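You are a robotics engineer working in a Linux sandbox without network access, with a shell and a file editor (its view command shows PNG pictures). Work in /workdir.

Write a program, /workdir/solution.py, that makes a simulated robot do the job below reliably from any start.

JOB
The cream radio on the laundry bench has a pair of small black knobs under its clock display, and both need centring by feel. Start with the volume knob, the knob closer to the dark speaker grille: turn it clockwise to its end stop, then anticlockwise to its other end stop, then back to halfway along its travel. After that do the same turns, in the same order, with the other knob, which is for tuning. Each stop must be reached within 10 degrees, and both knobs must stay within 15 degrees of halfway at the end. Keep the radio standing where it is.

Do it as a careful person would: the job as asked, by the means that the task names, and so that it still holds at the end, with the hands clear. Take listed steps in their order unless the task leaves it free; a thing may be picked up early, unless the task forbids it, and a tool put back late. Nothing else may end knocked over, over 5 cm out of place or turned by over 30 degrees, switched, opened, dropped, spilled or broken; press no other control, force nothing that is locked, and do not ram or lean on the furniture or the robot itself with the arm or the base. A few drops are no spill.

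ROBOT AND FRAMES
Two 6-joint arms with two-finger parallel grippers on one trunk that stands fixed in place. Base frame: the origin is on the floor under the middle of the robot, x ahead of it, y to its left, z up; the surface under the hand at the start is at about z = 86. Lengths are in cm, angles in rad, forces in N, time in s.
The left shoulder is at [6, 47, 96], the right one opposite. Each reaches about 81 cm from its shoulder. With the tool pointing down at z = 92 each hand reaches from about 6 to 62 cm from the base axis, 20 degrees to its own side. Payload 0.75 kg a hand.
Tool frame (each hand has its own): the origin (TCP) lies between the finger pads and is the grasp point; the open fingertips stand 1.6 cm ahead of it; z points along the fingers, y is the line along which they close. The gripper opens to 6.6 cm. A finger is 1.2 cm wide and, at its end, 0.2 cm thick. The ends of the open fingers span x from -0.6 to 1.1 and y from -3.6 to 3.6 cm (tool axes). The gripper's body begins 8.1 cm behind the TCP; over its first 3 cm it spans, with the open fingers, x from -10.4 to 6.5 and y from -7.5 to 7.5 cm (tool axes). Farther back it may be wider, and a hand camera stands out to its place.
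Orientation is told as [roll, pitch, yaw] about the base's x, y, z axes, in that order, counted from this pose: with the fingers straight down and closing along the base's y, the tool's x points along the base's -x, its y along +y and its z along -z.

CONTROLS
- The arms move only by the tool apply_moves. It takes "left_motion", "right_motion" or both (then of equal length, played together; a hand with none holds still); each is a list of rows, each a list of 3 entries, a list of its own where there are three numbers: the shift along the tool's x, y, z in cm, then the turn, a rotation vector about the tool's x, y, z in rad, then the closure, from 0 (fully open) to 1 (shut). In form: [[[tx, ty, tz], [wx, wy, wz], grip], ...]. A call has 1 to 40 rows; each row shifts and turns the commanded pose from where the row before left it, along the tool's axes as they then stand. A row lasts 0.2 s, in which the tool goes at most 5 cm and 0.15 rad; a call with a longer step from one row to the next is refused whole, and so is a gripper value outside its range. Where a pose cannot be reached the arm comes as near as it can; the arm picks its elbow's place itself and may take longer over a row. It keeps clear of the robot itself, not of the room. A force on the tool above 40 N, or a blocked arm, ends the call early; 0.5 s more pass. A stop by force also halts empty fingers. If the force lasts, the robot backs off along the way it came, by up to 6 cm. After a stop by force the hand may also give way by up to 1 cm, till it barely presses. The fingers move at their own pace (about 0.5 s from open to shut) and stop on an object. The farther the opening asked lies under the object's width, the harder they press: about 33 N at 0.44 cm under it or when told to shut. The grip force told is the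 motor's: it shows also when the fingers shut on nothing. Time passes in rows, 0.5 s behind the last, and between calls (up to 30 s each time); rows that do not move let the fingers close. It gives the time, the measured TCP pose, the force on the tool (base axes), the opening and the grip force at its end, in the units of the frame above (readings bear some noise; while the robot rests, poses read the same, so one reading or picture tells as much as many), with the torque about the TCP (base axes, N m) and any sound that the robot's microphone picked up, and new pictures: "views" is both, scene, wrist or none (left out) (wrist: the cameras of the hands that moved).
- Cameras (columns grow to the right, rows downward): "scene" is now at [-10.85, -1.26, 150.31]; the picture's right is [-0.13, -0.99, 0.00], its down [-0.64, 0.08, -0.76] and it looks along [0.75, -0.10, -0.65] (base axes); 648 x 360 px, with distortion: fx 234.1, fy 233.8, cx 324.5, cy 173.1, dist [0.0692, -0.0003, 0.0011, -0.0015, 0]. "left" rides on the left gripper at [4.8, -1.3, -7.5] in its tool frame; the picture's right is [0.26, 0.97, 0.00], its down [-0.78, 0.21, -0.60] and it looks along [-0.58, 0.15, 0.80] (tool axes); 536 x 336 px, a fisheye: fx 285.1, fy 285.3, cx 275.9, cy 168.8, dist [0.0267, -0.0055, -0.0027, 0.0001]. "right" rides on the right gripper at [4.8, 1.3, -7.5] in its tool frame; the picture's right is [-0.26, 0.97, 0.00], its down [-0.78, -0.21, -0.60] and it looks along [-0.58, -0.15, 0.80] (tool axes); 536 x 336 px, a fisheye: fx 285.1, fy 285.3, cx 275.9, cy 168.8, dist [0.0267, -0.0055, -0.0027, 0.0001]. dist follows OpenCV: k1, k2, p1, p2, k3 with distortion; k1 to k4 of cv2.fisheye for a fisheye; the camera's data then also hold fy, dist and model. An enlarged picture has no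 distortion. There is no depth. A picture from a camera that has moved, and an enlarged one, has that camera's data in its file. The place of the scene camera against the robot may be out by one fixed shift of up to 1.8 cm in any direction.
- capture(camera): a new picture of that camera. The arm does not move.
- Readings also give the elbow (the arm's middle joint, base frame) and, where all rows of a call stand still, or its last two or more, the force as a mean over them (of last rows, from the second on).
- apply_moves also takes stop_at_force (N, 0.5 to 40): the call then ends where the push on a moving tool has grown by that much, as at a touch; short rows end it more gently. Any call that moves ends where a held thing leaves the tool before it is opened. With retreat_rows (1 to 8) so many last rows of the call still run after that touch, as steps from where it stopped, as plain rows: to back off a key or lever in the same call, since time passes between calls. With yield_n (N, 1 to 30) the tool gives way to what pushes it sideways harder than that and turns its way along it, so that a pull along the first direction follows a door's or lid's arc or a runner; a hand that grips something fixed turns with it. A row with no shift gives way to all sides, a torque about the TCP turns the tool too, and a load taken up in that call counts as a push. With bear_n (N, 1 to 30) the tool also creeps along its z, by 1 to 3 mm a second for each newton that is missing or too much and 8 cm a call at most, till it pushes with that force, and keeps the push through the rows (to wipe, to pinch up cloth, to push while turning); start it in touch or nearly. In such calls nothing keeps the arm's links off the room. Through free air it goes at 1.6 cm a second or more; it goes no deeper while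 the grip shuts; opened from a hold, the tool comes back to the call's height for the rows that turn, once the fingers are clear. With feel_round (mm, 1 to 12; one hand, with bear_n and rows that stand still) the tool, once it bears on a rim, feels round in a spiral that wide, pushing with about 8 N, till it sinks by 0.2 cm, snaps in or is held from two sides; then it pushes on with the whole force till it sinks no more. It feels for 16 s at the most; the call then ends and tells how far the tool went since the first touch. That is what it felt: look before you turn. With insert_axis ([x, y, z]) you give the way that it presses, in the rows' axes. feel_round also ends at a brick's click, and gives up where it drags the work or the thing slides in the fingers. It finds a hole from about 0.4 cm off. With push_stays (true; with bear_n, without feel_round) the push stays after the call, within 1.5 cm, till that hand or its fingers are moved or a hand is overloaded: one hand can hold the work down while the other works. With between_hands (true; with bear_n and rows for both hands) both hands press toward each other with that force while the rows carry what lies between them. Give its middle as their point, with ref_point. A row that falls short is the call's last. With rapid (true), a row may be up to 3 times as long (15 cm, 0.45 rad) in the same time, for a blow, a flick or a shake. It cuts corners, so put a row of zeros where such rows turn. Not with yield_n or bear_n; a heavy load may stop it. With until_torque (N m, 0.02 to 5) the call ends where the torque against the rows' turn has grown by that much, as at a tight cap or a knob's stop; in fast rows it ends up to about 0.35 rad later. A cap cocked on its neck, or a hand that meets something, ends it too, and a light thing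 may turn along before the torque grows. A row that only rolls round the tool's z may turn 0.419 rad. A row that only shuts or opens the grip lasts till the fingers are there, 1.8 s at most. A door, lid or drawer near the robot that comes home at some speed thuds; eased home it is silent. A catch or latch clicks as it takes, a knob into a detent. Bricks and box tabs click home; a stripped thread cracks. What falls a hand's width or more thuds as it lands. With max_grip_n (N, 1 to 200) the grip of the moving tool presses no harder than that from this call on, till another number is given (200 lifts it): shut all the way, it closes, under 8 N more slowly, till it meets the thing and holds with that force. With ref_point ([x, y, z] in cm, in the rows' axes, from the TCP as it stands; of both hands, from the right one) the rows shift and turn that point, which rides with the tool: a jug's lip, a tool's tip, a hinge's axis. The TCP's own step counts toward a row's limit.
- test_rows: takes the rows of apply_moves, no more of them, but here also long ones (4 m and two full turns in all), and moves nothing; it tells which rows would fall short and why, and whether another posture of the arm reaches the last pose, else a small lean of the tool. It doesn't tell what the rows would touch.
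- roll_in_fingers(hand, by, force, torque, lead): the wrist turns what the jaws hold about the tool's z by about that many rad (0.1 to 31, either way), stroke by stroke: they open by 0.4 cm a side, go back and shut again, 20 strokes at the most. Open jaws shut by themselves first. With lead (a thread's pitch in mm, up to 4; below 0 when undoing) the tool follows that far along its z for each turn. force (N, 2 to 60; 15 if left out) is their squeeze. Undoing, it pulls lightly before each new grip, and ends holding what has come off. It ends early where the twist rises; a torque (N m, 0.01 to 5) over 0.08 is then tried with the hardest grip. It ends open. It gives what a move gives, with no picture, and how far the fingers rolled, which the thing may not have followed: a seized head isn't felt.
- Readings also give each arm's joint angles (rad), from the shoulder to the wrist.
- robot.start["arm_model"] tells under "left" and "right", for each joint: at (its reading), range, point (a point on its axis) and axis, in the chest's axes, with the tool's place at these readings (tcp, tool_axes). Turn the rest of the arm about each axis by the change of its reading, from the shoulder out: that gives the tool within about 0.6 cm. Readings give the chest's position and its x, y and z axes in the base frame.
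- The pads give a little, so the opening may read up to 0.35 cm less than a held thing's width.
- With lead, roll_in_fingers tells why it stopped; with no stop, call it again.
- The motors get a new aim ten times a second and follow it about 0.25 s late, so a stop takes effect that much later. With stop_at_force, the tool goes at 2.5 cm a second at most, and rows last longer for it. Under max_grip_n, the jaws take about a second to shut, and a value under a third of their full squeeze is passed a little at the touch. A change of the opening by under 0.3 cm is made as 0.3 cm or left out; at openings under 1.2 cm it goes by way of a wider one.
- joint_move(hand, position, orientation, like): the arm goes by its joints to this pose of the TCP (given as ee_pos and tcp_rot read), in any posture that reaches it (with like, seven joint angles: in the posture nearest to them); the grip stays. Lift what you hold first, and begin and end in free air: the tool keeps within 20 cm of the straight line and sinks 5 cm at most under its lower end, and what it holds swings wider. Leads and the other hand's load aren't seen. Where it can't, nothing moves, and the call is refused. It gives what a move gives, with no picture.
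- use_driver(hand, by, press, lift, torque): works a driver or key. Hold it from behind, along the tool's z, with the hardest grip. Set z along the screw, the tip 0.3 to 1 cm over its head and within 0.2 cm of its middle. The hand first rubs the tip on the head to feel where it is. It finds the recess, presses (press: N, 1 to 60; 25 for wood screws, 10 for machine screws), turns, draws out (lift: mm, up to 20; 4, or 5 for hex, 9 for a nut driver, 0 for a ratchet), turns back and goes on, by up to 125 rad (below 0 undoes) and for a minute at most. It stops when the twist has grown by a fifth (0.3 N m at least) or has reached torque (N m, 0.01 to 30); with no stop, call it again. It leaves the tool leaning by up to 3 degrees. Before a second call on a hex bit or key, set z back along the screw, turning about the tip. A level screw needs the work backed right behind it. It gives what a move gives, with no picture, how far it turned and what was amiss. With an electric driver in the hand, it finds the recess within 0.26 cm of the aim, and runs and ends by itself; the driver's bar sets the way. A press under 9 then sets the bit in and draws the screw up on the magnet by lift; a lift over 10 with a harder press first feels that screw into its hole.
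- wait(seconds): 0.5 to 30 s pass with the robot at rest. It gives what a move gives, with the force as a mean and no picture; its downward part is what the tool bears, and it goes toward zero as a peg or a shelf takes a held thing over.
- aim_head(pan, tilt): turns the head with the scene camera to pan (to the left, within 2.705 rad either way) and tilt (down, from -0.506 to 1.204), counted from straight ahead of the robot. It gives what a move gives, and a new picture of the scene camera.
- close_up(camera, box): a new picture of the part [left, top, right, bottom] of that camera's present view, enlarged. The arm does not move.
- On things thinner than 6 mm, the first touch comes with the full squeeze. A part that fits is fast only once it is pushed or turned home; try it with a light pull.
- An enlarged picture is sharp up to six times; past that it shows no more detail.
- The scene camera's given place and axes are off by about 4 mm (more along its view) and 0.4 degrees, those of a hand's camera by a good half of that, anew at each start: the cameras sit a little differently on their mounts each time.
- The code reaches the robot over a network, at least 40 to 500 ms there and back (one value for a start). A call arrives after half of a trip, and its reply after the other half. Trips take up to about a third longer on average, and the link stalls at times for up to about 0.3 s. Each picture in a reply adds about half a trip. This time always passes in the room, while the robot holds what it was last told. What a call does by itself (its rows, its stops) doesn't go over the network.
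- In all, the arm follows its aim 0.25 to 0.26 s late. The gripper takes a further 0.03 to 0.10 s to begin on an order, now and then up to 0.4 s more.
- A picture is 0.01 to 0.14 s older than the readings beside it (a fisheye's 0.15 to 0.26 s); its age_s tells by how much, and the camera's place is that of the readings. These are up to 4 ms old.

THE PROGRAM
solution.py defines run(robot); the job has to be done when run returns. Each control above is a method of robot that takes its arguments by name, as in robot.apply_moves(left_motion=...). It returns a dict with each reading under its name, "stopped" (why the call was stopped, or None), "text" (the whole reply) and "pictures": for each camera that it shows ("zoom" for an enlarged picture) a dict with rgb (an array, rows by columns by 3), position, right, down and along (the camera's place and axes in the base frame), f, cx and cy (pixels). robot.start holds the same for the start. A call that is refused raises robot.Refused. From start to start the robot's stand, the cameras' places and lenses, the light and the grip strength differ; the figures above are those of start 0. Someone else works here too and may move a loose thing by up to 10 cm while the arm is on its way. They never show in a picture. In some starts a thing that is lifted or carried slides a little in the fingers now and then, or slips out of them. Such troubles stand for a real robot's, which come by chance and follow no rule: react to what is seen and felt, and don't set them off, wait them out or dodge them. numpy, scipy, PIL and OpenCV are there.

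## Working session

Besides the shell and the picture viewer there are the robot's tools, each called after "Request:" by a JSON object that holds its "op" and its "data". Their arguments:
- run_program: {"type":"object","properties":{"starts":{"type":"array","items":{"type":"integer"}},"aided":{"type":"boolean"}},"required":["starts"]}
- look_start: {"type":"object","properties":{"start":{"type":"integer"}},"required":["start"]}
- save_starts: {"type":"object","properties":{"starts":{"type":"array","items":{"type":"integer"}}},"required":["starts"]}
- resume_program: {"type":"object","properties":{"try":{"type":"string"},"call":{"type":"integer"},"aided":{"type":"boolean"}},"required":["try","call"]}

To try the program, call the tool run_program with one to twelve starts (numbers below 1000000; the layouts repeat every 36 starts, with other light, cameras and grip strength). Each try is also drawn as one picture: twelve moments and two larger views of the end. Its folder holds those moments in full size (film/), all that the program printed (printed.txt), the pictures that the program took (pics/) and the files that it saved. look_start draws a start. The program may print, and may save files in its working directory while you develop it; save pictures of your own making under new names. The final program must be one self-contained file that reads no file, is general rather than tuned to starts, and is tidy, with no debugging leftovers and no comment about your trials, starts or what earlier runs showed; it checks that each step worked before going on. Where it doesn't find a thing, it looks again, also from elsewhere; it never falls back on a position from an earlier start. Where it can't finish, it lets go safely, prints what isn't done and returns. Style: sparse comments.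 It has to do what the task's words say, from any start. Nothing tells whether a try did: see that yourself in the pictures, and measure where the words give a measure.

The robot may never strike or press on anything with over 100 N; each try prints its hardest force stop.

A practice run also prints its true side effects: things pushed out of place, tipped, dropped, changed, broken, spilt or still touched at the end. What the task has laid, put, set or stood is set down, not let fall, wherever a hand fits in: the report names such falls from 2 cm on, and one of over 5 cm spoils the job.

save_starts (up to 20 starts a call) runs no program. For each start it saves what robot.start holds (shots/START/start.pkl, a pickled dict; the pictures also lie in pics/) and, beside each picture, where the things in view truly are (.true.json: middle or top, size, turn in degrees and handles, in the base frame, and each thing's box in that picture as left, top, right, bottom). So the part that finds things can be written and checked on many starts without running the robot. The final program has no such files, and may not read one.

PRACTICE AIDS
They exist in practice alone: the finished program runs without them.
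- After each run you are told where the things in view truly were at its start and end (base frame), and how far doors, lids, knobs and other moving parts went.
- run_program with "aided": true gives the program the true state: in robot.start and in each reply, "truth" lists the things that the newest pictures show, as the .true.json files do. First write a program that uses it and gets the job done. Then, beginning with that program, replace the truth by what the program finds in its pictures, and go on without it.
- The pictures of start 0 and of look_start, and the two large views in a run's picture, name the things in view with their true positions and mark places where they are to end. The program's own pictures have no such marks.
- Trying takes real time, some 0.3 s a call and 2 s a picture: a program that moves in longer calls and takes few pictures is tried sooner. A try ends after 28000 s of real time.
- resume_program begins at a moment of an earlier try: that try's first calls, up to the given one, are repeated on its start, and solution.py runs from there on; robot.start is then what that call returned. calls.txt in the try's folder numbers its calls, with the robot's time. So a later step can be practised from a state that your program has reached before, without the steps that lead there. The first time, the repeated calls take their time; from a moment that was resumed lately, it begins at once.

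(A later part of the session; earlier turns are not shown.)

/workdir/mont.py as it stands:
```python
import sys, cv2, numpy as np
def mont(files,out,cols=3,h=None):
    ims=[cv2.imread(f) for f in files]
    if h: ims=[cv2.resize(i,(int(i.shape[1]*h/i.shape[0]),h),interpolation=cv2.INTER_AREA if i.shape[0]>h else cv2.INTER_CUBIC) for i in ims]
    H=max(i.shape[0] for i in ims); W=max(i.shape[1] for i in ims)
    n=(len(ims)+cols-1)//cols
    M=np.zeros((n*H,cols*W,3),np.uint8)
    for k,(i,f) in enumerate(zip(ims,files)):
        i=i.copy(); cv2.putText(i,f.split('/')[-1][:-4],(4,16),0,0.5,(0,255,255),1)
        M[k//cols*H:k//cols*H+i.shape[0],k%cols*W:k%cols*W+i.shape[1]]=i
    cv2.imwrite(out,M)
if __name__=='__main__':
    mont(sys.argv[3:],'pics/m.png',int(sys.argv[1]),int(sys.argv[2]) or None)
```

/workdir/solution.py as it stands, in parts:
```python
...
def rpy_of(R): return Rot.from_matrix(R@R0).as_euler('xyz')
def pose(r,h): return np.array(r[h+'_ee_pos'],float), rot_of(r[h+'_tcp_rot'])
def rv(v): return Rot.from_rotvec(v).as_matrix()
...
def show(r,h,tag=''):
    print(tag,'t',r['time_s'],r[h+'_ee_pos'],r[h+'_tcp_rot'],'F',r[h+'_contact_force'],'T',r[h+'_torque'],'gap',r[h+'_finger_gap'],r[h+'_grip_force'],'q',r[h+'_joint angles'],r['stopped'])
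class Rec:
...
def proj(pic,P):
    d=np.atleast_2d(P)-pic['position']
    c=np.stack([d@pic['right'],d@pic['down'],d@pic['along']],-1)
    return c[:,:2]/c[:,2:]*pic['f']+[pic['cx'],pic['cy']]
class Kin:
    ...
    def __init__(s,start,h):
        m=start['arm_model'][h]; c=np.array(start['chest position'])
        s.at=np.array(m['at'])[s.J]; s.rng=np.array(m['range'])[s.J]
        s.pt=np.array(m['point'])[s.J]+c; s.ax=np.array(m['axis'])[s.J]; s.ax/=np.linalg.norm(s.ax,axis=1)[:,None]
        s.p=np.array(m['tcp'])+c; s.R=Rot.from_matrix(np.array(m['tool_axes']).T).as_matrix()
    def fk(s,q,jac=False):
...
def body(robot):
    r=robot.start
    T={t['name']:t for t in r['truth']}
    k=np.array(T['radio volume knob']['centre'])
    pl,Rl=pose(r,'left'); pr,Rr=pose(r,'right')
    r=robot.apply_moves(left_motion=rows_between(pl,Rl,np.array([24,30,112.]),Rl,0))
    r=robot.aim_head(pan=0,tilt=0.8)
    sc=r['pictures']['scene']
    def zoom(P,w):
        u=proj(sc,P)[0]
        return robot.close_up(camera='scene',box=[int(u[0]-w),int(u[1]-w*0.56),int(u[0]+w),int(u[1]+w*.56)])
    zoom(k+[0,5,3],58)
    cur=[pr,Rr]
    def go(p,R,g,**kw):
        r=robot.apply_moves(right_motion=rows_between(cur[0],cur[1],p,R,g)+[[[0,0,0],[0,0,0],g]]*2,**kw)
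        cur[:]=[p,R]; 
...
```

```bash
cd /workdir; cat > core.py <<'E'
"""Centre the radio's volume knob and then its tuning knob between their end stops."""
import cv2
import numpy as np
from scipy.ndimage import gaussian_filter, map_coordinates
from scipy.spatial.transform import Rotation

DEG = np.pi / 180
X, Y, Z = np.eye(3)
FINGERS_DOWN = np.diag([-1.0, 1.0, -1.0])
SIDE = {"left": 1, "right": -1}
BENCH_Z = 86.0
FULL_GAP = 6.6

# The radio's front, in cm: origin at the volume knob's foot, x into the radio, y left, z up.
KNOB_Y = {"volume": 0.0, "tuning": -4.68}
KNOB_RADIUS, KNOB_TAPER, KNOB_WALL, KNOB_FACE, KNOB_OVER_BENCH = 1.347, 0.04, 1.47, 1.6, 5.6
DISPLAY = (-5.68, 1.0, 4.29, 7.47)
GRILLE = (3.26, 16.46, -2.8, 8.12)

# A finger's outline as its camera sees it, in tool axes, with y counted outward from the gap.
FINGER = np.array([[1.515, 1.41, -1.5], [0.915, 0, 1.6], [-0.12, 0, 1.6], [-1.37, 0.33, -2.0]])
FINGERTIP = np.array([0.3, 0.0, 1.6])

PITCH = 28 * DEG  # keeps the gripper's body off the bench
GRIP_DEPTH = 0.65  # from the fingertips to the radio's front
LOOSE_GAP = 4.0  # clears both the knob and its neighbour


class Trouble(Exception):
    pass


def spin(vector):
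    return Rotation.from_rotvec(vector).as_matrix()


def rotvec(matrix):
    return Rotation.from_matrix(matrix).as_rotvec()


def wrap(angle):
    return (angle + np.pi) % (2 * np.pi) - np.pi


# ---------------------------------------------------------------- pictures

class Picture:
    def __init__(self, data):
        self.data = data
        self.rgb = data["rgb"].astype(np.float32)
        self.grey = gaussian_filter(self.rgb.mean(2), 0.6)
        self.free = np.ones(self.grey.shape, np.float32)
        self.place = np.array(data["position"], float)
        self.axes = spin(rotvec(np.column_stack([data["right"], data["down"], data["along"]])))

    def pixels(self, points):
        """Projects points given in the camera's axes."""
        x, y, z = np.moveaxis(points, -1, 0)
        data = self.data
        if data.get("model") == "fisheye":
            r = np.hypot(x, y) + 1e-9
            angle = np.arctan2(r, z)
            scale = angle * np.polyval([*data["dist"][::-1], 1], angle ** 2) / r
            a, b = x * scale, y * scale
        else:
            a, b = x / np.maximum(z, 0.1), y / np.maximum(z, 0.1)
            if data.get("model"):
                k1, k2, p1, p2, k3 = data["dist"]
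                r2 = np.minimum(a * a + b * b, 9)
                scale = 1 + r2 * (k1 + r2 * (k2 + r2 * k3))
                a, b = (a * scale + 2 * p1 * a * b + p2 * (r2 + 2 * a * a),
                        b * scale + 2 * p2 * a * b + p1 * (r2 + 2 * b * b))
        return np.stack([a * data["f"] + data["cx"], b * data.get("fy", data["f"]) + data["cy"]], -1)

    def read(self, pixels, image=None, order=1):
        image = self.grey if image is None else image
        return map_coordinates(image, [pixels[..., 1], pixels[..., 0]], order=order)

    def shows(self, pixels, order=1):
        return self.read(pixels, self.free, order) > 0.99

    def edges(self, pixels, normals, reach):
        """The strongest step from dark to light along each normal; also which were found and in view."""
        offsets = np.arange(-reach - 3, reach + 3.01, 0.5)
        line = pixels[:, None] + offsets[:, None] * normals[:, None]
        value, shown = self.read(line), self.shows(line)
        inner, outer, slope = value[:, :-12], value[:, 12:], value[:, 8:-4] - value[:, 4:-8]
        shown = shown[:, :-12] & shown[:, 12:]
        strength = np.where(shown & (outer > 1.5 * inner + 8), slope / (outer + 10), 0)
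        row, best = np.arange(len(pixels)), strength.argmax(1)
        inside = np.clip(best, 1, strength.shape[1] - 2)
        found = (strength[row, best] > 0.08) & (best == inside)
        before, peak, after = (slope[row, inside + k] for k in (-1, 0, 1))
        fraction = np.clip((before - after) / (2 * np.minimum(before + after - 2 * peak, -1e-6)), -1, 1)
        # Blur lets the light side bleed a quarter of a pixel into the dark.
        shift = offsets[6:-6][inside] + 0.5 * fraction + 0.25
        return pixels + shift[:, None] * normals, found, shown[:, shown.shape[1] // 2]

    def contrast(self, inner, outer):
        """How well each row of point pairs lies dark within and light without."""
        inner, outer = self.pixels(inner), self.pixels(outer)
        dark, light = self.read(inner, order=0), self.read(outer, order=0)
        gain = np.minimum((light - dark) / (light + dark + 10), 0.45) - 0.15
        return (gain * self.shows(inner, 0) * self.shows(outer, 0)).sum(-1)


def fit_edges(picture, model, state, information, reaches):
    """Fits model(state) -> (edge points, tangents, in camera axes) to a picture, given a Gaussian prior."""
    prior = state
    for reach in reaches:
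        points, tangents = model(state)
        pixels = picture.pixels(points)
        along = picture.pixels(points + 0.01 * tangents) - pixels
        normals = np.c_[-along[:, 1], along[:, 0]] / np.linalg.norm(along, axis=1)[:, None]
        edge, found, shown = picture.edges(pixels, normals, reach)

        def misfit(s):
            return ((picture.pixels(model(s)[0]) - edge) * normals).sum(1)

        slopes = np.array([misfit(state + d) - misfit(state - d) for d in np.eye(len(state)) * 1e-5]).T / 2e-5
        for _ in range(3):
            error = misfit(state)
            weighted = slopes.T * found / (1 + (4 * error / reach) ** 2) ** 2
            total = weighted @ slopes + information
            state = state - np.linalg.solve(total, weighted @ error + information @ (state - prior))
    return state, total, found & (np.abs(misfit(state)) < 1.2), shown


def finger_outline():
    points, tangents = [], []
    for side in (-1, 1):
        corners = (FINGER + Y * FULL_GAP / 2) * [1, side, 1]
        for a, b, count in zip(corners, corners[1:], (14, 8, 14)):
            for t in (np.arange(count) + 1) / (count + 1):
                points.append(a + t * (b - a))
                tangents.append(side * (b - a))
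    return np.array(points), np.array(tangents)


def radio_outline():
    """Points round the dark parts of the front, their outward normals, walls and part numbers."""
    rows = []
    for part, y in enumerate(KNOB_Y.values()):
        for angle in np.arange(40) * np.pi / 20:
            c, s = np.cos(angle), np.sin(angle)
            rows.append([y + KNOB_RADIUS * c, KNOB_RADIUS * s, c, s, KNOB_WALL, KNOB_TAPER, part])
    for part, (y0, y1, z0, z1), height, across, up in ((2, DISPLAY, 0.02, 20, 10), (3, GRILLE, 0.05, 20, 24)):
        for y in np.linspace(y0 + 0.4, y1 - 0.4, across):
            rows += [[y, z0, 0, -1, height, 0, part], [y, z1, 0, 1, height, 0, part]]
        for z in np.linspace(z0 + 0.4, z1 - 0.4, up):
            rows += [[y0, z, -1, 0, height, 0, part], [y1, z, 1, 0, height, 0, part]]
    rows = np.array(rows)
    feet, normals = np.insert(rows[:, :2], 0, 0, axis=1), np.insert(rows[:, 2:4], 0, 0, axis=1)
    return feet, normals, -rows[:, 4:5] * X - rows[:, 5:6] * normals, rows[:, 6].astype(int)


FEET, NORMALS, WALLS, PARTS = radio_outline()
TANGENTS = np.cross(NORMALS, X)


def silhouette(eye):
    sight = eye - FEET
    sight = sight - WALLS * ((sight * WALLS).sum(1) / (WALLS ** 2).sum(1))[:, None]
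    return FEET + WALLS * ((sight * NORMALS).sum(1) < 0)[:, None]


def front_frame(radio):
    """Origin and axes of the front, for radio = (x, y, z, yaw)."""
    return radio[:3], spin(radio[3] * Z)


def outline_in_view(place, axes, radio):
    origin, front = front_frame(radio)
    points = silhouette((place - origin) @ front)
    return (points @ front.T + origin - place) @ axes, TANGENTS @ front.T @ axes


def search_radio(picture, place, axes, radio, shifts, yaws, rolls=(0,), margin=0.4):
    """Tries every shift and yaw of the radio and roll of the camera; gives the best radio and roll."""
    best = (-np.inf, radio, 0)
    for yaw in yaws:
        origin, front = front_frame(radio + [0, 0, 0, yaw])
        points = silhouette((place - origin) @ front)[::3]
        for roll in rolls:
            turned = front @ spin(roll * X)
            inner, outer = (((points + m * NORMALS[::3]) @ turned.T + origin - place) @ axes for m in (-margin, margin))
            moved = (shifts @ axes)[:, None]
            score = picture.contrast((inner + moved).astype(np.float32), (outer + moved).astype(np.float32))
            if score.max() > best[0]:
                best = (score.max(), radio + [*shifts[score.argmax()], yaw], roll)
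    return best[1:]


def grid(*axes):
    """All combinations of offsets, each axis given as (span either way, step)."""
    steps = [np.arange(-span, span + 1e-6, step) for span, step in axes]
    return np.stack(np.meshgrid(*steps), -1).reshape(-1, len(axes))


def pointer_angle(picture, place, axes, radio, knob):
    """The white pointer's angle clockwise from straight up, or None if it is not clearly seen."""
    origin, front = front_frame(radio)
    angle, radius = np.meshgrid(np.arange(360) * DEG, np.linspace(0.7, 1.1, 5))
    face = np.stack([0 * angle - KNOB_FACE, KNOB_Y[knob] - radius * np.sin(angle), radius * np.cos(angle)], -1)
    ring = picture.read(picture.pixels((face @ front.T + origin - place) @ axes))
    ring = gaussian_filter(np.sort(ring, 0)[:3].mean(0), 2, mode="wrap")
    ring -= np.median(ring)
    peak = ring.argmax()
    ring = np.roll(ring, 180 - peak)
    if ring[180] < 20 or max(ring[:150].max(), ring[211:].max()) > 0.5 * ring[180]:
        return None
    weight = np.maximum(ring[160:201] - 0.4 * ring[180], 0)
    return (peak + weight @ np.arange(-20, 21) / weight.sum()) * DEG


# ---------------------------------------------------------------- the arm

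class Arm:
    """Moves one arm by its joints, leading each joint's command by the lag that its friction causes."""
    JOINTS = [0, 1, 3, 4, 5, 6]

    def __init__(self, robot, hand):
        self.robot, self.hand = robot, hand
        model, chest = robot.start["arm_model"][hand], np.array(robot.start["chest position"])
        self.zero, self.limits, pivots, axes = (
            np.array(model[key], float)[self.JOINTS] for key in ("at", "range", "point", "axis"))
        self.pivots, self.axes = pivots + chest, axes / np.linalg.norm(axes, axis=1)[:, None]
        self.tool = np.array(model["tcp"]) + chest, spin(rotvec(np.array(model["tool_axes"]).T))
        self.lag = {1: np.array([-3, -8, -8, -3, -3, -3]) / 1000, -1: np.array([3, 32, 6, 3, 7, 3]) / 1000}
        self.heading = np.zeros(6)
        self.offsets = np.zeros(6)
        self.closure = 0.0
        self.take(robot.start)
        self.command = self.joints

    def forward(self, joints, with_jacobian=False):
        turn, shift, lines = np.eye(3), np.zeros(3), []
        steps = spin(self.axes * (joints - self.zero)[:, None])
        for axis, pivot, step in zip(self.axes, self.pivots, steps):
            lines.append((turn @ axis, turn @ pivot + shift))
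            shift, turn = shift + turn @ (pivot - step @ pivot), turn @ step
        place, axes = turn @ self.tool[0] + shift, turn @ self.tool[1]
        if not with_jacobian:
            return place, axes
        directions, points = np.array(lines).transpose(1, 0, 2)
        return place, axes, np.c_[np.cross(directions, place - points), directions].T

    def inverse(self, place, axes, joints):
        for _ in range(60):
            now, now_axes, jacobian = self.forward(joints, True)
            error = np.r_[place - now, rotvec(axes @ now_axes.T)]
            if np.abs(error).max() < 1e-4:
                return joints
            step = np.linalg.lstsq(jacobian, error, rcond=None)[0]
            joints = joints + step * min(1, 0.3 / np.abs(step).max())
        return None

    def take(self, reply):
        self.reply = reply
        self.gap = reply[self.hand + "_finger_gap"]
        self.read_place = np.array(reply[self.hand + "_ee_pos"], float)
        self.read_axes = Rotation.from_euler("xyz", reply[self.hand + "_tcp_rot"]).as_matrix() @ FINGERS_DOWN
        coarse = np.array(reply[self.hand + "_joint angles"], float)[self.JOINTS]
        fine = self.inverse(self.read_place, self.read_axes, coarse)
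        self.joints = coarse if fine is None or np.abs(fine - coarse).max() > 0.02 else fine

    def pose(self):
        return self.forward(self.joints + self.offsets)

    def solve(self, poses, joints=None):
        """The joint readings that put the tool at these poses, or None if one is out of reach."""
        path, joints = [], self.joints if joints is None else joints
        for place, axes in poses:
            joints = self.inverse(place, axes, joints + self.offsets)
            if joints is None:
                return None
            joints = joints - self.offsets
            if np.any(joints < self.limits[:, 0] + 0.04) or np.any(joints > self.limits[:, 1] - 0.04):
                return None
            path.append(joints)
        return path

    def lags(self, heading):
        return np.where(heading > 0, self.lag[1], np.where(heading < 0, self.lag[-1], 0))

    def send(self, commands, **options):
        rows = []
        place, axes = self.forward(self.command)
        for command in commands:
            goal, goal_axes = self.forward(command)
            rows.append([((goal - place) @ axes).tolist(), rotvec(axes.T @ goal_axes).tolist(), self.closure])
            place, axes = goal, goal_axes
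        self.take(self.robot.apply_moves(**{self.hand + "_motion": rows}, **options))
        self.command = commands[-1]
        return self.reply["stopped"]

    def follow(self, poses, free=True, **options):
        path = self.solve(poses)
        if path is None:
            raise Trouble("the hand cannot reach where it has to go")
        commands, held, run = [], self.joints, np.zeros(6)
        for joints in path:
            step = joints - held
            moves = (np.abs(step) > 0.001) | (np.sign(step) == self.heading)
            heading = np.where(moves, np.sign(step), self.heading)
            run = np.where(heading == self.heading, run, 0) + np.abs(step) * moves
            held, self.heading = np.where(moves, joints, held), heading
            commands.append(held - self.lags(heading))
        stopped = self.send(commands + commands[-1:], **options)
        if stopped:
            self.command = self.joints - self.lags(self.heading)
        elif free:
            for way, lag in self.lag.items():
                lag += 0.5 * (self.joints - self.command - lag) * ((self.heading == way) & (run > 0.005))
        return stopped

    def line(self, place, axes, step=2.5):
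        start, start_axes = self.pose()
        turn = rotvec(start_axes.T @ axes)
        count = int(np.ceil(1.3 * max(np.linalg.norm(place - start) / step, np.linalg.norm(turn) / 0.09))) + 1
        t = np.arange(1, count + 1) / count
        return [(start + s * (place - start), start_axes @ spin(s * turn)) for s in t + t * t * (1 - t)]

    def set_gap(self, gap, **options):
        self.closure = 1 - gap / FULL_GAP
        return self.send([self.command], **options)


class HandCamera:
    """Tracks the radio and the arm's joint offsets together, from the pictures of the hand's camera."""

    def __init__(self, arm):
        self.arm = arm
        picture = Picture(arm.robot.start["pictures"][arm.hand])
        start = arm.robot.start
        axes = Rotation.from_euler("xyz", start[arm.hand + "_tcp_rot"]).as_matrix() @ FINGERS_DOWN
        self.mount = (picture.place - start[arm.hand + "_ee_pos"]) @ axes
        self.mount_axes = axes.T @ picture.axes
        self.radio = np.zeros(4)
        self.spread = np.diag(np.r_[0.002, 0.015, 0.015, 0.05, 0.05, 0.05, np.ones(4)] ** 2)

    def picture(self):
        data = self.arm.reply.get("pictures", {}).get(self.arm.hand)
        return Picture(data or self.arm.robot.capture(camera=self.arm.hand)["pictures"][self.arm.hand])

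    def calibrate(self):
        """Finds the camera's place on the hand from the outline of the open fingers."""
        picture = self.picture()
        points, tangents = finger_outline()

        def model(mount):
            return (points - mount) @ self.mount_axes, tangents @ self.mount_axes

        mount, _, matched, _ = fit_edges(picture, model, self.mount, np.eye(3) * 4, (26, 14, 6, 3, 3))
        if matched.reshape(2, -1).sum(1).min() < 22:
            return False
        self.mount = mount
        return True

    def hide_fingers(self, picture):
        sections = ((1.65, -0.2, 1.0, 0, 0.2), (-3.0, -1.8, 1.9, 0.35, 2.2),
                    (-4.8, -2.6, 3.3, 0.45, 2.8), (-6.5, -2.6, 2.8, 0.45, 2.8))
        rings = np.array([[(x, y + self.arm.gap / 2, z) for x in (x0, x1) for y in (y0, y1)]
                          for z, x0, x1, y0, y1 in sections])
        for side in (-1, 1):
            for a, b in zip(rings, rings[1:]):
                for t in np.arange(4) / 4:
                    piece = np.r_[a + t * (b - a), a + (t + 0.25) * (b - a)] * [1, side, 1]
                    pixels = picture.pixels((piece - self.mount) @ self.mount_axes)
                    cv2.fillConvexPoly(picture.free, cv2.convexHull(pixels.round().astype(np.int32)), 0)
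        picture.free = cv2.erode(picture.free, np.ones((5, 5), np.uint8))

    def view(self, offsets):
        place, axes = self.arm.forward(self.arm.joints + offsets)
        return place + axes @ self.mount, axes @ self.mount_axes

    def doubt(self, shift, turn):
        self.spread += np.diag(np.r_[np.zeros(6), shift, shift, 0.2 * shift, turn] ** 2)

    def locate(self, picture, state, spread, reaches):
        def model(s):
            return outline_in_view(*self.view(s[:6]), s[6:])

        state, information, matched, shown = fit_edges(picture, model, state, np.linalg.inv(spread), reaches)
        counts = np.bincount(PARTS, matched)
        self.dbg = (counts, np.bincount(PARTS, shown))
        if matched.sum() < max(45, 0.8 * shown.sum()) or counts[:2].max() < 12 or counts[2:].sum() < 15:
            return False
        self.arm.offsets, self.radio, self.spread = state[:6], state[6:], np.linalg.inv(information)
        return True

    def look(self):
        picture = self.picture()
        self.hide_fingers(picture)
        self.spread += np.diag(np.r_[0, 0.0005, 0.0005, 0.001, 0.001, 0.001, 0.03, 0.03, 0.03, 0.001] ** 2)
        offsets = self.arm.offsets
        self.last = picture
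        if self.locate(picture, np.r_[offsets, self.radio], self.spread, (10, 6, 4, 3)):
            return True
        shifts = grid((3, 1.5), (4, 0.4), (3.2, 0.4))
        radio, roll = search_radio(picture, *self.view(offsets), self.radio, shifts, [0], np.arange(-6, 7, 3) * DEG)
        self.doubt(2, 0.1)
        self.spread[8, 8] += 1
        return self.locate(picture, np.r_[offsets, radio], self.spread, (14, 10, 6, 4, 3))

    def pointer(self, knob):
        return pointer_angle(self.last, *self.view(self.arm.offsets), self.radio, knob)


def hand_pose(radio, knob, roll, depth=GRIP_DEPTH):
    """The tool's pose with its fingertips on the knob's axis, swung clockwise about that axis by roll."""
    origin, front = front_frame(radio)
    axes = front @ spin(roll * X) @ spin((PITCH - np.pi / 2) * Y) @ FINGERS_DOWN
    return origin + front @ [-depth, KNOB_Y[knob], 0] - axes @ FINGERTIP, axes


def swing(radio, knob, start, end, depth=GRIP_DEPTH, step=4 * DEG):
    count = int(np.ceil(abs(end - start) / step))
    return [hand_pose(radio, knob, roll, depth) for roll in np.linspace(start, end, count + 1)[1:]]
E
cat > dbg.py <<'E'

import pickle, time
np.set_printoptions(precision=2,suppress=True,linewidth=200)
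class Rec:
    def __init__(s,robot): s.r=robot; s.log=[]; s.Refused=robot.Refused; s.start=robot.start; s.truth={}; s.note(robot.start)
    def note(s,r):
        for t in r.get('truth',[]) or []: s.truth[t['name']]=t
    def __getattr__(s,n):
        def f(**k):
            r=getattr(s.r,n)(**k); s.log.append((n,k,r)); s.note(r)
            return r
        return f
    def save(s): pickle.dump([('start',{},s.start)]+s.log,open('log.pkl','wb'))
E
cat > exp1.py <<'E'
def run(robot):
    robot=Rec(robot)
    try: body(robot)
    finally: robot.save()
def body(robot):
    arms={h:Arm(robot,h) for h in SIDE}
    k=np.array(robot.truth['radio volume knob']['pivot'])
    for h,a in arms.items(): a.follow(a.line(np.array([24,SIDE[h]*28,112.]),FINGERS_DOWN))
    h='right' if k[1]<2.5 else 'left'
    a=arms[h]; cam=HandCamera(a); m0=cam.mount
    print('calib',cam.calibrate(),cam.mount-m0)
    cam.radio=np.r_[k,0]; cam.doubt(2,.1)
    def rep(tag,look=True,knob='volume'):
        t0=time.process_time()
        ok=cam.look() if look else None
        o,F=front_frame(cam.radio); p,R=a.pose(); tip=(p+R@FINGERTIP-o)@F
        Rr=F.T@R@(spin((PITCH-np.pi/2)*Y)@FINGERS_DOWN).T; r=a.reply; T=robot.truth
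        pa=cam.pointer(knob) if look else None
        print(f"{tag:8s} t{r['time_s']:.0f}",ok,cam.dbg if look and not ok else '','tip',tip,'rot',(rotvec(Rr)/DEG).round(1),'radio',cam.radio*[1,1,1,57.3],'ptr',pa and round(pa/DEG,1),'true',T['radio volume knob']['now'],T['radio volume knob']['pivot'],T['radio']['yaw'],T['radio']['tilt'],
          'gap',a.gap,r[h+'_grip_force'],'Tx',r[h+'_torque'][0],'e',((a.joints-a.command)*1000).round(0),r['stopped'] or '')
        if r['stopped']: print(r['text'].split('time_s')[0], r['text'].split('head pan')[-1])
    W=dict(views='wrist')
    p,R=hand_pose(cam.radio,'volume',0,14)
    a.follow(a.line(p+2*Z,R),**W); rep('view')
    a.follow(a.line(*hand_pose(cam.radio,'volume',0,4.5)),**W); rep('near')
    a.set_gap(LOOSE_GAP)
    s=-SIDE[h]
    a.follow(swing(cam.radio,'volume',0,25*DEG*s,4.5),**W); rep('+25')
    a.follow(swing(cam.radio,'volume',25*DEG*s,-30*DEG*s,4.5),**W); rep('-30')
    a.follow(swing(cam.radio,'volume',-30*DEG*s,0,4.5),**W); rep('0')
    print('offsets',a.offsets/DEG,'lag',a.lag[1]*1000,a.lag[-1]*1000)
    a.follow(a.line(*hand_pose(cam.radio,'volume',0,2.2),step=.8),**W); rep('close')
    a.follow(a.line(*hand_pose(cam.radio,'volume',0),step=.5),**W); rep('in')
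    roll=0
    for i in range(3):
        a.follow(swing(cam.radio,'volume',roll,30*DEG)+swing(cam.radio,'volume',30*DEG,25*DEG),**W); rep('ready')
        a.set_gap(0,max_grip_n=12,**W); rep('grip')
        cam.doubt(.3,.02)
        a.follow(swing(cam.radio,'volume',25*DEG,-5*DEG if i==0 else -30*DEG),free=False,until_torque=.15,**W); rep('turned')
        cam.doubt(.3,.02)
        a.set_gap(LOOSE_GAP,**W); rep('open')
        o,F=front_frame(cam.radio); roll=rotvec(F.T@a.pose()[1]@(spin((PITCH-np.pi/2)*Y)@FINGERS_DOWN).T)[0]
        if i==0: break
    for i in range(3):
        a.follow(swing(cam.radio,'volume',roll,-35*DEG)+swing(cam.radio,'volume',-35*DEG,-30*DEG),**W); rep('ready')
        a.set_gap(0,max_grip_n=12,**W); rep('grip')
        cam.doubt(.3,.02)
        a.follow(swing(cam.radio,'volume',-30*DEG,28*DEG),free=False,until_torque=.15,**W); rep('turned')
        cam.doubt(.3,.02)
        a.set_gap(LOOSE_GAP,**W); rep('open')
        o,F=front_frame(cam.radio); roll=rotvec(F.T@a.pose()[1]@(spin((PITCH-np.pi/2)*Y)@FINGERS_DOWN).T)[0]
    a.follow(a.line(*hand_pose(cam.radio,'volume',roll,6),step=1),**W); rep('out')
E
cat core.py dbg.py exp1.py > solution.py
cat > t1.py <<'E'
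import pickle,time,types
exec(open('core.py').read())
np.set_printoptions(precision=2,suppress=True,linewidth=200)
L=pickle.load(open('runs/005_start2/log.pkl','rb'))
robot=types.SimpleNamespace(start=L[0][2])
a=Arm(robot,'right'); cam=HandCamera(a); m0=cam.mount; print(cam.calibrate(),cam.mount-m0)
cam.radio=np.array([40.8,.3,91.6,0]); cam.doubt(2,.1)
for n,k,r in L[4:]:
    a.take(r); t=time.time(); ok=cam.look(); p=cam.pointer('volume'); q=cam.pointer('tuning')
    print(ok,cam.dbg,a.offsets/DEG,cam.radio*[1,1,1,57.3],p and round(p/DEG,1),q and round(q/DEG,1),round(time.time()-t,2))
E
python3 t1.py
```

```text
True [-0.11  0.12  0.06]
True (array([40., 38., 60., 32.]), array([40., 40., 60., 31.])) [ 0.   -0.06 -0.01  0.71 -0.02 -0.82] [39.42  2.75 91.85  4.43] 21.4 92.8 0.36
True (array([38., 38., 60., 42.]), array([40., 40., 60., 41.])) [ 0.   -0.11 -0.17  1.56  2.62  0.3 ] [39.57  1.01 92.03  1.4 ] 21.5 92.7 0.06
True (array([19., 40., 60., 24.]), array([19., 40., 60., 24.])) [ 0.01  0.2  -0.26  1.96  2.89  0.7 ] [39.49  0.79 91.65  0.91] 18.3 91.9 0.06
True (array([38., 38., 60., 47.]), array([40., 40., 60., 44.])) [ 0.01  0.15 -0.23  1.96  2.78  0.66] [39.45  0.83 91.65  0.94] 24.0 91.4 0.11
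True (array([38., 32., 59., 30.]), array([40., 40., 60., 29.])) [ 0.01  0.17 -0.24  1.99  2.77  0.7 ] [39.45  0.83 91.62  0.95] 19.9 89.8 0.09
True (array([38., 29., 60., 25.]), array([40., 40., 60., 24.])) [ 0.01  0.26 -0.23  2.02  2.74  0.79] [39.45  0.83 91.56  0.93] 19.9 90.3 0.1
True (array([35., 30., 59., 21.]), array([40., 37., 60., 21.])) [ 0.01  0.12 -0.24  2.02  2.76  0.65] [39.46  0.82 91.66  0.98] 20.3 91.1 0.11
True (array([24., 17., 59., 18.]), array([26., 24., 57., 18.])) [ 0.01  0.13 -0.24  2.02  2.75  0.62] [39.46  0.82 91.65  0.97] 20.7 None 0.11
True (array([21., 16., 45., 13.]), array([24., 25., 45., 12.])) [ 0.01  0.15 -0.24  2.04  2.72  0.63] [39.46  0.83 91.64  0.97] 20.4 None 0.1
True (array([22., 18., 34., 11.]), array([24., 30., 34.,  9.])) [ 0.01  0.17 -0.25  2.06  2.69  0.65] [39.46  0.83 91.62  0.96] 20.5 90.4 0.09
True (array([28., 10., 45., 10.]), array([30., 17., 45., 10.])) [ 0.01  0.17 -0.25  2.04  2.69  0.64] [39.45  0.83 91.6   0.96] 20.6 None 0.09
True (array([23., 17., 60., 18.]), array([25., 23., 60., 18.])) [ 0.01  0.17 -0.25  2.06  2.69  0.65] [39.46  0.84 91.6   0.96] 20.6 None 0.09
True (array([25., 20., 45., 13.]), array([27., 28., 45., 13.])) [ 0.01  0.19 -0.25  2.09  2.72  0.64] [39.46  0.84 91.6   0.98] 20.5 90.2 0.09
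True (array([25., 23., 36., 15.]), array([27., 33., 36., 15.])) [ 0.01  0.15 -0.25  2.07  2.71  0.64] [39.46  0.82 91.58  0.98] 20.2 89.7 0.09
True (array([25.,  9., 46., 10.]), array([33., 15., 46., 10.])) [ 0.01  0.16 -0.23  2.1   2.71  0.65] [39.47  0.82 91.58  0.99] 19.7 None 0.09
True (array([25.,  9., 60., 12.]), array([24., 20., 60., 12.])) [ 0.01  0.17 -0.23  2.13  2.68  0.67] [39.46  0.81 91.58  0.99] 19.8 2.6 0.09
True (array([38., 37., 60., 43.]), array([40., 40., 60., 42.])) [ 0.01  0.2  -0.23  2.04  2.72  0.73] [39.44  0.81 91.54  1.  ] 20.1 91.2 0.1
True (array([28., 36., 60., 32.]), array([29., 40., 60., 32.])) [ 0.01  0.21 -0.23  2.05  2.72  0.71] [39.45  0.81 91.54  1.  ] 20.4 90.6 0.1
True (array([25., 31., 44., 34.]), array([25., 34., 43., 34.])) [ 0.01  0.21 -0.23  2.05  2.72  0.7 ] [39.46  0.81 91.54  1.  ] None 90.9 0.11
True (array([26., 14.,  0., 58.]), array([26., 16.,  0., 58.])) [ 0.01  0.2  -0.23  2.04  2.71  0.71] [39.46  0.8  91.54  0.99] 20.2 90.7 0.11
```

Request:
{"op": "run_program", "data": {"starts": [2], "aided": true}}

```text
start 2: the program ran to its end; ended at 78 s after 28 calls; force stops 0; side effects: none; picture: runs/006_start2/film.png
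truly, at the start (base frame, cm): radio volume knob middle [40.0, 0.3, 91.6], turned to 20.0 degrees (shut 0.0, open 270.0); radio tuning knob middle [40.0, -4.4, 91.6], turned to 90.0 degrees (shut 0.0, open 270.0); radio middle [45.1, 5.5, 95.6], turned -90.0 degrees; stud press lever middle [55.3, -8.0, 116.9], turned to -0.0 degrees (shut 0.0, open 32.0); stud press ram middle [64.4, -8.0, 97.6], slid to -0.0 (shut 0.0, open 3.1); ultrasonic cleaner time button middle [65.8, -27.5, 97.8], slid to -0.0 (shut 0.0, open 0.2); yellow bib middle [56.9, -31.9, 86.1], its own corners [[49.1, -43.0, 86.1], [64.2, -43.0, 86.1], [64.6, -21.3, 86.1], [48.9, -21.2, 86.1]], 100% lying open; white napkin middle [66.5, 28.9, 88.2], its own corners [[52.2, 43.4, 88.3], [52.1, 15.3, 88.3], [80.3, 14.9, 88.3], [80.4, 43.0, 88.3]], 100% lying open; pressing board middle [66.5, 29.0, 87.1], turned -90.0 degrees; ultrasonic cleaner start button middle [65.9, -42.5, 97.8], slid to -0.0 (shut 0.0, open 0.2)
truly, at the end (base frame, cm): radio volume knob middle [39.7, 0.0, 91.6], turned to 180.2 degrees (shut 0.0, open 270.0); radio tuning knob middle [39.7, -4.7, 91.6], turned to 90.0 degrees (shut 0.0, open 270.0); radio middle [44.8, 5.2, 95.6], turned -90.0 degrees; stud press ram middle [64.4, -8.0, 97.6], slid to -0.0 (shut 0.0, open 3.1); stud press lever middle [55.3, -8.0, 116.9], turned to -0.0 degrees (shut 0.0, open 32.0); yellow bib middle [56.9, -31.9, 86.1], its own corners [[49.1, -43.0, 86.1], [64.2, -43.0, 86.1], [64.6, -21.3, 86.1], [48.9, -21.2, 86.1]], 100% lying open; white napkin middle [66.5, 28.9, 88.2], its own corners [[52.2, 43.4, 88.3], [52.1, 15.3, 88.3], [80.3, 14.9, 88.3], [80.4, 43.0, 88.3]], 100% lying open; pressing board middle [66.5, 29.0, 87.1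], turned -90.0 degrees
truly, parts that move: radio volume knob turns from 0 (shut) to 270 (open) degrees: 20 at the start, -0 to 180.2 on the way, 180.2 at the end; radio tuning knob turns from 0 (shut) to 270 (open) degrees: 90 at the start, 90 to 90 on the way, 90 at the end; stud press lever turns from 0 (shut) to 32 (open) degrees: -0 at the start, -0 to -0 on the way, -0 at the end; stud press ram slides from 0 (shut) to 31 (open) mm: -0 at the start, -0 to -0 on the way, -0 at the end; ultrasonic cleaner time button slides from 0 (shut) to 2 (open) mm: -0 at the start, -0 to -0 on the way, -0 at the end; ultrasonic cleaner start button slides from 0 (shut) to 2 (open) mm: -0 at the start, -0 to -0 on the way, -0 at the end
io [39.44  0.79 91.34  0.78] ptr 1.0 true 0.0 [40.8, 0.2, 91.6] -90.0 0 gap 4.0 0.1 Tx -0.26 e [  2.  43. -20.  -2.  12. -14.] 
grip     t42 True  tip [-0.64 -0.18 -0.35] rot [-30.1   0.   -0.5] radio [39.42  0.8  91.34  0.77] ptr 0.4 true 0.1 [40.8, 0.3, 91.6] -90.0 0 gap 2.7 9.6 Tx -0.02 e [ 2. 35. -5. -2.  8.  2.] 
turned   t48 True  tip [-0.68  0.18 -0.35] rot [28.1  0.2  0.1] radio [39.26  0.65 91.37  0.87] ptr 59.4 true 58.2 [40.6, 0.1, 91.6] -90.0 0 gap 2.7 9.6 Tx -0.12 e [ 5. 39. -9. -1.  4.  0.] 
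open     t49 True  tip [-0.66  0.17  0.02] rot [28.5  0.3  0.1] radio [39.27  0.64 91.35  0.91] ptr 59.8 true 58.2 [40.6, 0.1, 91.6] -90.0 0 gap 4.0 0.1 Tx -0.07 e [ 3. 30. -6.  1.  1. -1.] 
ready    t53 True  tip [-0.61 -0.03 -0.23] rot [-30.3   0.1   0.1] radio [39.23  0.65 91.36  1.07] ptr 58.5 true 58.2 [40.6, 0.1, 91.6] -90.0 0 gap 4.0 0.0 Tx -0.24 e [  2.  39. -11.  -2.   7. -12.] 
grip     t55 True  tip [-0.58 -0.15 -0.27] rot [-29.8   0.3  -0.3] radio [39.24  0.67 91.37  1.05] ptr 58.4 true 58.2 [40.6, 0.1, 91.6] -90.0 0 gap 2.73 9.7 Tx 0.05 e [  0.  38. -11.   2.   7.  -4.] 
turned   t61 True  tip [-0.61  0.14 -0.27] rot [28.   0.2  0.1] radio [39.16  0.58 91.36  1.05] ptr 116.4 true 115.6 [40.6, 0.0, 91.6] -90.0 0 gap 2.73 9.8 Tx -0.1 e [  2.  43. -13.   3.   4.  -5.] 
open     t62 True  tip [-0.58  0.09  0.19] rot [28.5  0.2 -0.1] radio [39.14  0.61 91.37  1.12] ptr 116.5 true 115.6 [40.6, 0.0, 91.6] -90.0 0 gap 4.03 0.0 Tx -0.06 e [  2.  32. -12.   9.   3. -10.] 
ready    t67 True  tip [-0.58  0.02 -0.07] rot [-29.9   0.1  -0.2] radio [39.14  0.58 91.35  1.09] ptr 114.9 true 115.6 [40.6, 0.0, 91.6] -90.0 0 gap 4.03 0.0 Tx -0.25 e [  1.  43. -19.   0.   9. -12.] 
grip     t69 True  tip [-0.6  -0.04 -0.09] rot [-29.6   0.2  -0.1] radio [39.15  0.58 91.37  1.07] ptr 114.8 true 115.6 [40.6, 0.0, 91.6] -90.0 0 gap 2.68 9.8 Tx -0.01 e [  0.  37. -10.   1.   3.  -5.] 
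turned   t75 True  tip [-0.65  0.05 -0.09] rot [28.3  0.6  0. ] radio [39.1   0.53 91.36  1.14] ptr 172.5 true 173.4 [40.5, 0.0, 91.6] -90.0 0 gap 2.68 10.0 Tx -0.04 e [  0.  37. -11.   7.  -3.  -8.] 
open     t76 True  tip [-0.67 -0.02  0.08] rot [28.6  0.4  0.2] radio [39.11  0.51 91.35  1.04] ptr 179.6 true 180.2 [40.5, 0.0, 91.6] -90.0 0 gap 3.98 0.0 Tx 0.05 e [ 0. 32. -5. -1. -2.  2.] 
out      t78 True  tip [-5.91 -0.13  0.28] rot [29.1 -0.3 -0. ] radio [39.11  0.51 91.35  1.12] ptr 179.7 true 180.2 [40.5, 0.0, 91.6] -90.0 0 gap 3.98 0.1 Tx 0.03 e [ -6.  32.  -7. -11.  -3.   0.]
```

```bash
cd /workdir; cat runs/006_start2/printed.txt; cat runs/006_start2/calls.txt | tr '\n' ';'; P=runs/006_start2/pics; python3 mont.py 4 300 $(ls $P/*_right.png | tail -18 | head -16)
```

```text
calib True [-0.11  0.12  0.06]
view     t11 True  tip [-12.68  -1.62   1.65] rot [-0.6  0.2 -4.5] radio [39.38  2.66 91.67  4.43] ptr 20.6 true 20.0 [40.8, 0.3, 91.6] -90.0 0 gap 6.6 0.0 Tx 0.16 e [-5. -7. 13. -3. -3.  2.] 
near     t13 True  tip [-4.57  0.62 -0.05] rot [ 0.3  0.2 -0.3] radio [39.48  0.82 91.45  0.76] ptr 21.2 true 20.0 [40.8, 0.3, 91.6] -90.0 0 gap 6.6 0.0 Tx -0.11 e [ 2. -3.  1.  3. 13. -2.] 
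+25      t17 True  tip [-4.52  0.04 -0.68] rot [24.2  0.5 -0.1] radio [39.46  0.8  91.33  0.9 ] ptr 20.4 true 20.0 [40.8, 0.3, 91.6] -90.0 0 gap 4.0 0.0 Tx -0.08 e [  1.  34. -12.   6.   8.  -9.] 
-30      t20 True  tip [-4.49  0.07  0.07] rot [-30.1  -0.2   0. ] radio [39.46  0.8  91.34  0.89] ptr 20.6 true 20.0 [40.8, 0.3, 91.6] -90.0 0 gap 4.0 0.1 Tx 0.26 e [-3. -3.  1. -0. -1. -4.] 
0        t23 True  tip [-4.58  0.01 -0.37] rot [-0.8  0.2  0.3] radio [39.47  0.81 91.33  0.88] ptr 20.3 true 20.0 [40.8, 0.3, 91.6] -90.0 0 gap 4.0 0.1 Tx -0.09 e [  2.  34. -11.   6.   9. -14.] 
offsets [ 0.01  0.48 -0.25  2.05  2.65  0.95] lag [-3.68 -4.41 -9.97 -3.   -2.06 -9.07] [ 1.8  30.32  3.38  4.87  9.11 -2.86]
close    t25 True  tip [-2.21  0.14  0.22] rot [ 0.1 -0.1  0.3] radio [39.44  0.83 91.37  0.88] ptr 20.7 true 20.0 [40.8, 0.3, 91.6] -90.0 0 gap 4.0 0.1 Tx -0.14 e [ 3. -6. -1.  4.  9. -7.] 
in       t27 True  tip [-0.67 -0.01 -0.05] rot [0.2 0.1 0.2] radio [39.43  0.81 91.36  0.84] ptr 21.2 true 20.0 [40.8, 0.3, 91.6] -90.0 0 gap 4.0 0.1 Tx -0.09 e [ 2. -8.  9.  3.  3.  0.] 
ready    t30 True  tip [-0.73 -0.07 -0.07] rot [25.2  0.3 -0.3] radio [39.44  0.83 91.36  0.9 ] ptr 21.1 true 20.0 [40.8, 0.3, 91.6] -90.0 0 gap 4.0 0.0 Tx 0.12 e [-3. -8.  6.  3. -2. -0.] 
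grip     t32 True  tip [-0.72  0.03 -0.07] rot [24.9 -0.1 -0.2] radio [39.44  0.85 91.33  0.88] ptr 20.9 true 19.9 [40.8, 0.3, 91.6] -90.0 0 gap 2.68 10.4 Tx 0.0 e [-1. -2.  0. -1.  4. -3.] 
turned   t36 True  tip [-0.7  -0.   -0.11] rot [-4.8 -0.1 -0.6] radio [39.43  0.83 91.31  0.79] ptr 1.1 true -0.0 [40.8, 0.2, 91.6] -90.0 0 gap 2.7 9.9 Tx 0.38 e [-1. -1. -1.  1.  8.  9.] 
open     t37 True  tip [-0.7   0.02 -0.1 ] rot [-5.2 -0.1 -0.3] radio [39.43  0.81 91.32  0.74] ptr 0.9 true 0.0 [40.8, 0.2, 91.6] -90.0 0 gap 4.0 0.0 Tx -0.13 e [-1.  0. -3.  2. 10. -1.] 
ready    t40 True  tip [-0.61  0.   -0.33] rot [-30.6   0.   -0.3] radio [39.44  0.79 91.34  0.78] ptr 1.0 true 0.0 [40.8, 0.2, 91.6] -90.0 0 gap 4.0 0.1 Tx -0.26 e [  2.  43. -20.  -2.  12. -14.] 
grip     t42 True  tip [-0.64 -0.18 -0.35] rot [-30.1   0.   -0.5] radio [39.42  0.8  91.34  0.77] ptr 0.4 true 0.1 [40.8, 0.3, 91.6] -90.0 0 gap 2.7 9.6 Tx -0.02 e [ 2. 35. -5. -2.  8.  2.] 
turned   t48 True  tip [-0.68  0.18 -0.35] rot [28.1  0.2  0.1] radio [39.26  0.65 91.37  0.87] ptr 59.4 true 58.2 [40.6, 0.1, 91.6] -90.0 0 gap 2.7 9.6 Tx -0.12 e [ 5. 39. -9. -1.  4.  0.] 
open     t49 True  tip [-0.66  0.17  0.02] rot [28.5  0.3  0.1] radio [39.27  0.64 91.35  0.91] ptr 59.8 true 58.2 [40.6, 0.1, 91.6] -90.0 0 gap 4.0 0.1 Tx -0.07 e [ 3. 30. -6.  1.  1. -1.] 
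ready    t53 True  tip [-0.61 -0.03 -0.23] rot [-30.3   0.1   0.1] radio [39.23  0.65 91.36  1.07] ptr 58.5 true 58.2 [40.6, 0.1, 91.6] -90.0 0 gap 4.0 0.0 Tx -0.24 e [  2.  39. -11.  -2.   7. -12.] 
grip     t55 True  tip [-0.58 -0.15 -0.27] rot [-29.8   0.3  -0.3] radio [39.24  0.67 91.37  1.05] ptr 58.4 true 58.2 [40.6, 0.1, 91.6] -90.0 0 gap 2.73 9.7 Tx 0.05 e [  0.  38. -11.   2.   7.  -4.] 
turned   t61 True  tip [-0.61  0.14 -0.27] rot [28.   0.2  0.1] radio [39.16  0.58 91.36  1.05] ptr 116.4 true 115.6 [40.6, 0.0, 91.6] -90.0 0 gap 2.73 9.8 Tx -0.1 e [  2.  43. -13.   3.   4.  -5.] 
open     t62 True  tip [-0.58  0.09  0.19] rot [28.5  0.2 -0.1] radio [39.14  0.61 91.37  1.12] ptr 116.5 true 115.6 [40.6, 0.0, 91.6] -90.0 0 gap 4.03 0.0 Tx -0.06 e [  2.  32. -12.   9.   3. -10.] 
ready    t67 True  tip [-0.58  0.02 -0.07] rot [-29.9   0.1  -0.2] radio [39.14  0.58 91.35  1.09] ptr 114.9 true 115.6 [40.6, 0.0, 91.6] -90.0 0 gap 4.03 0.0 Tx -0.25 e [  1.  43. -19.   0.   9. -12.] 
grip     t69 True  tip [-0.6  -0.04 -0.09] rot [-29.6   0.2  -0.1] radio [39.15  0.58 91.37  1.07] ptr 114.8 true 115.6 [40.6, 0.0, 91.6] -90.0 0 gap 2.68 9.8 Tx -0.01 e [  0.  37. -10.   1.   3.  -5.] 
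turned   t75 True  tip [-0.65  0.05 -0.09] rot [28.3  0.6  0. ] radio [39.1   0.53 91.36  1.14] ptr 172.5 true 173.4 [40.5, 0.0, 91.6] -90.0 0 gap 2.68 10.0 Tx -0.04 e [  0.  37. -11.   7.  -3.  -8.] 
open     t76 True  tip [-0.67 -0.02  0.08] rot [28.6  0.4  0.2] radio [39.11  0.51 91.35  1.04] ptr 179.6 true 180.2 [40.5, 0.0, 91.6] -90.0 0 gap 3.98 0.0 Tx 0.05 e [ 0. 32. -5. -1. -2.  2.] 
out      t78 True  tip [-5.91 -0.13  0.28] rot [29.1 -0.3 -0. ] radio [39.11  0.51 91.35  1.12] ptr 179.7 true 180.2 [40.5, 0.0, 91.6] -90.0 0 gap 3.98 0.1 Tx 0.03 e [ -6.  32.  -7. -11.  -3.   0.] 
1 3.3 s apply_moves;2 5.7 s apply_moves;3 5.9 s capture;4 10.6 s apply_moves;5 13.3 s apply_moves;6 14.5 s apply_moves;7 16.7 s apply_moves;8 20.5 s apply_moves;9 23.0 s apply_moves;10 25.0 s apply_moves;11 27.1 s apply_moves;12 30.1 s apply_moves;13 32.1 s apply_moves;14 36.3 s apply_moves;15 37.4 s apply_moves;16 40.4 s apply_moves;17 42.5 s apply_moves;18 47.7 s apply_moves;19 48.8 s apply_moves;20 53.4 s apply_moves;21 55.3 s apply_moves;22 60.9 s apply_moves;23 62.0 s apply_moves;24 66.7 s apply_moves;25 68.6 s apply_moves;26 74.6 s apply_moves;27 75.8 s apply_moves;28 78.4 s apply_moves;
```

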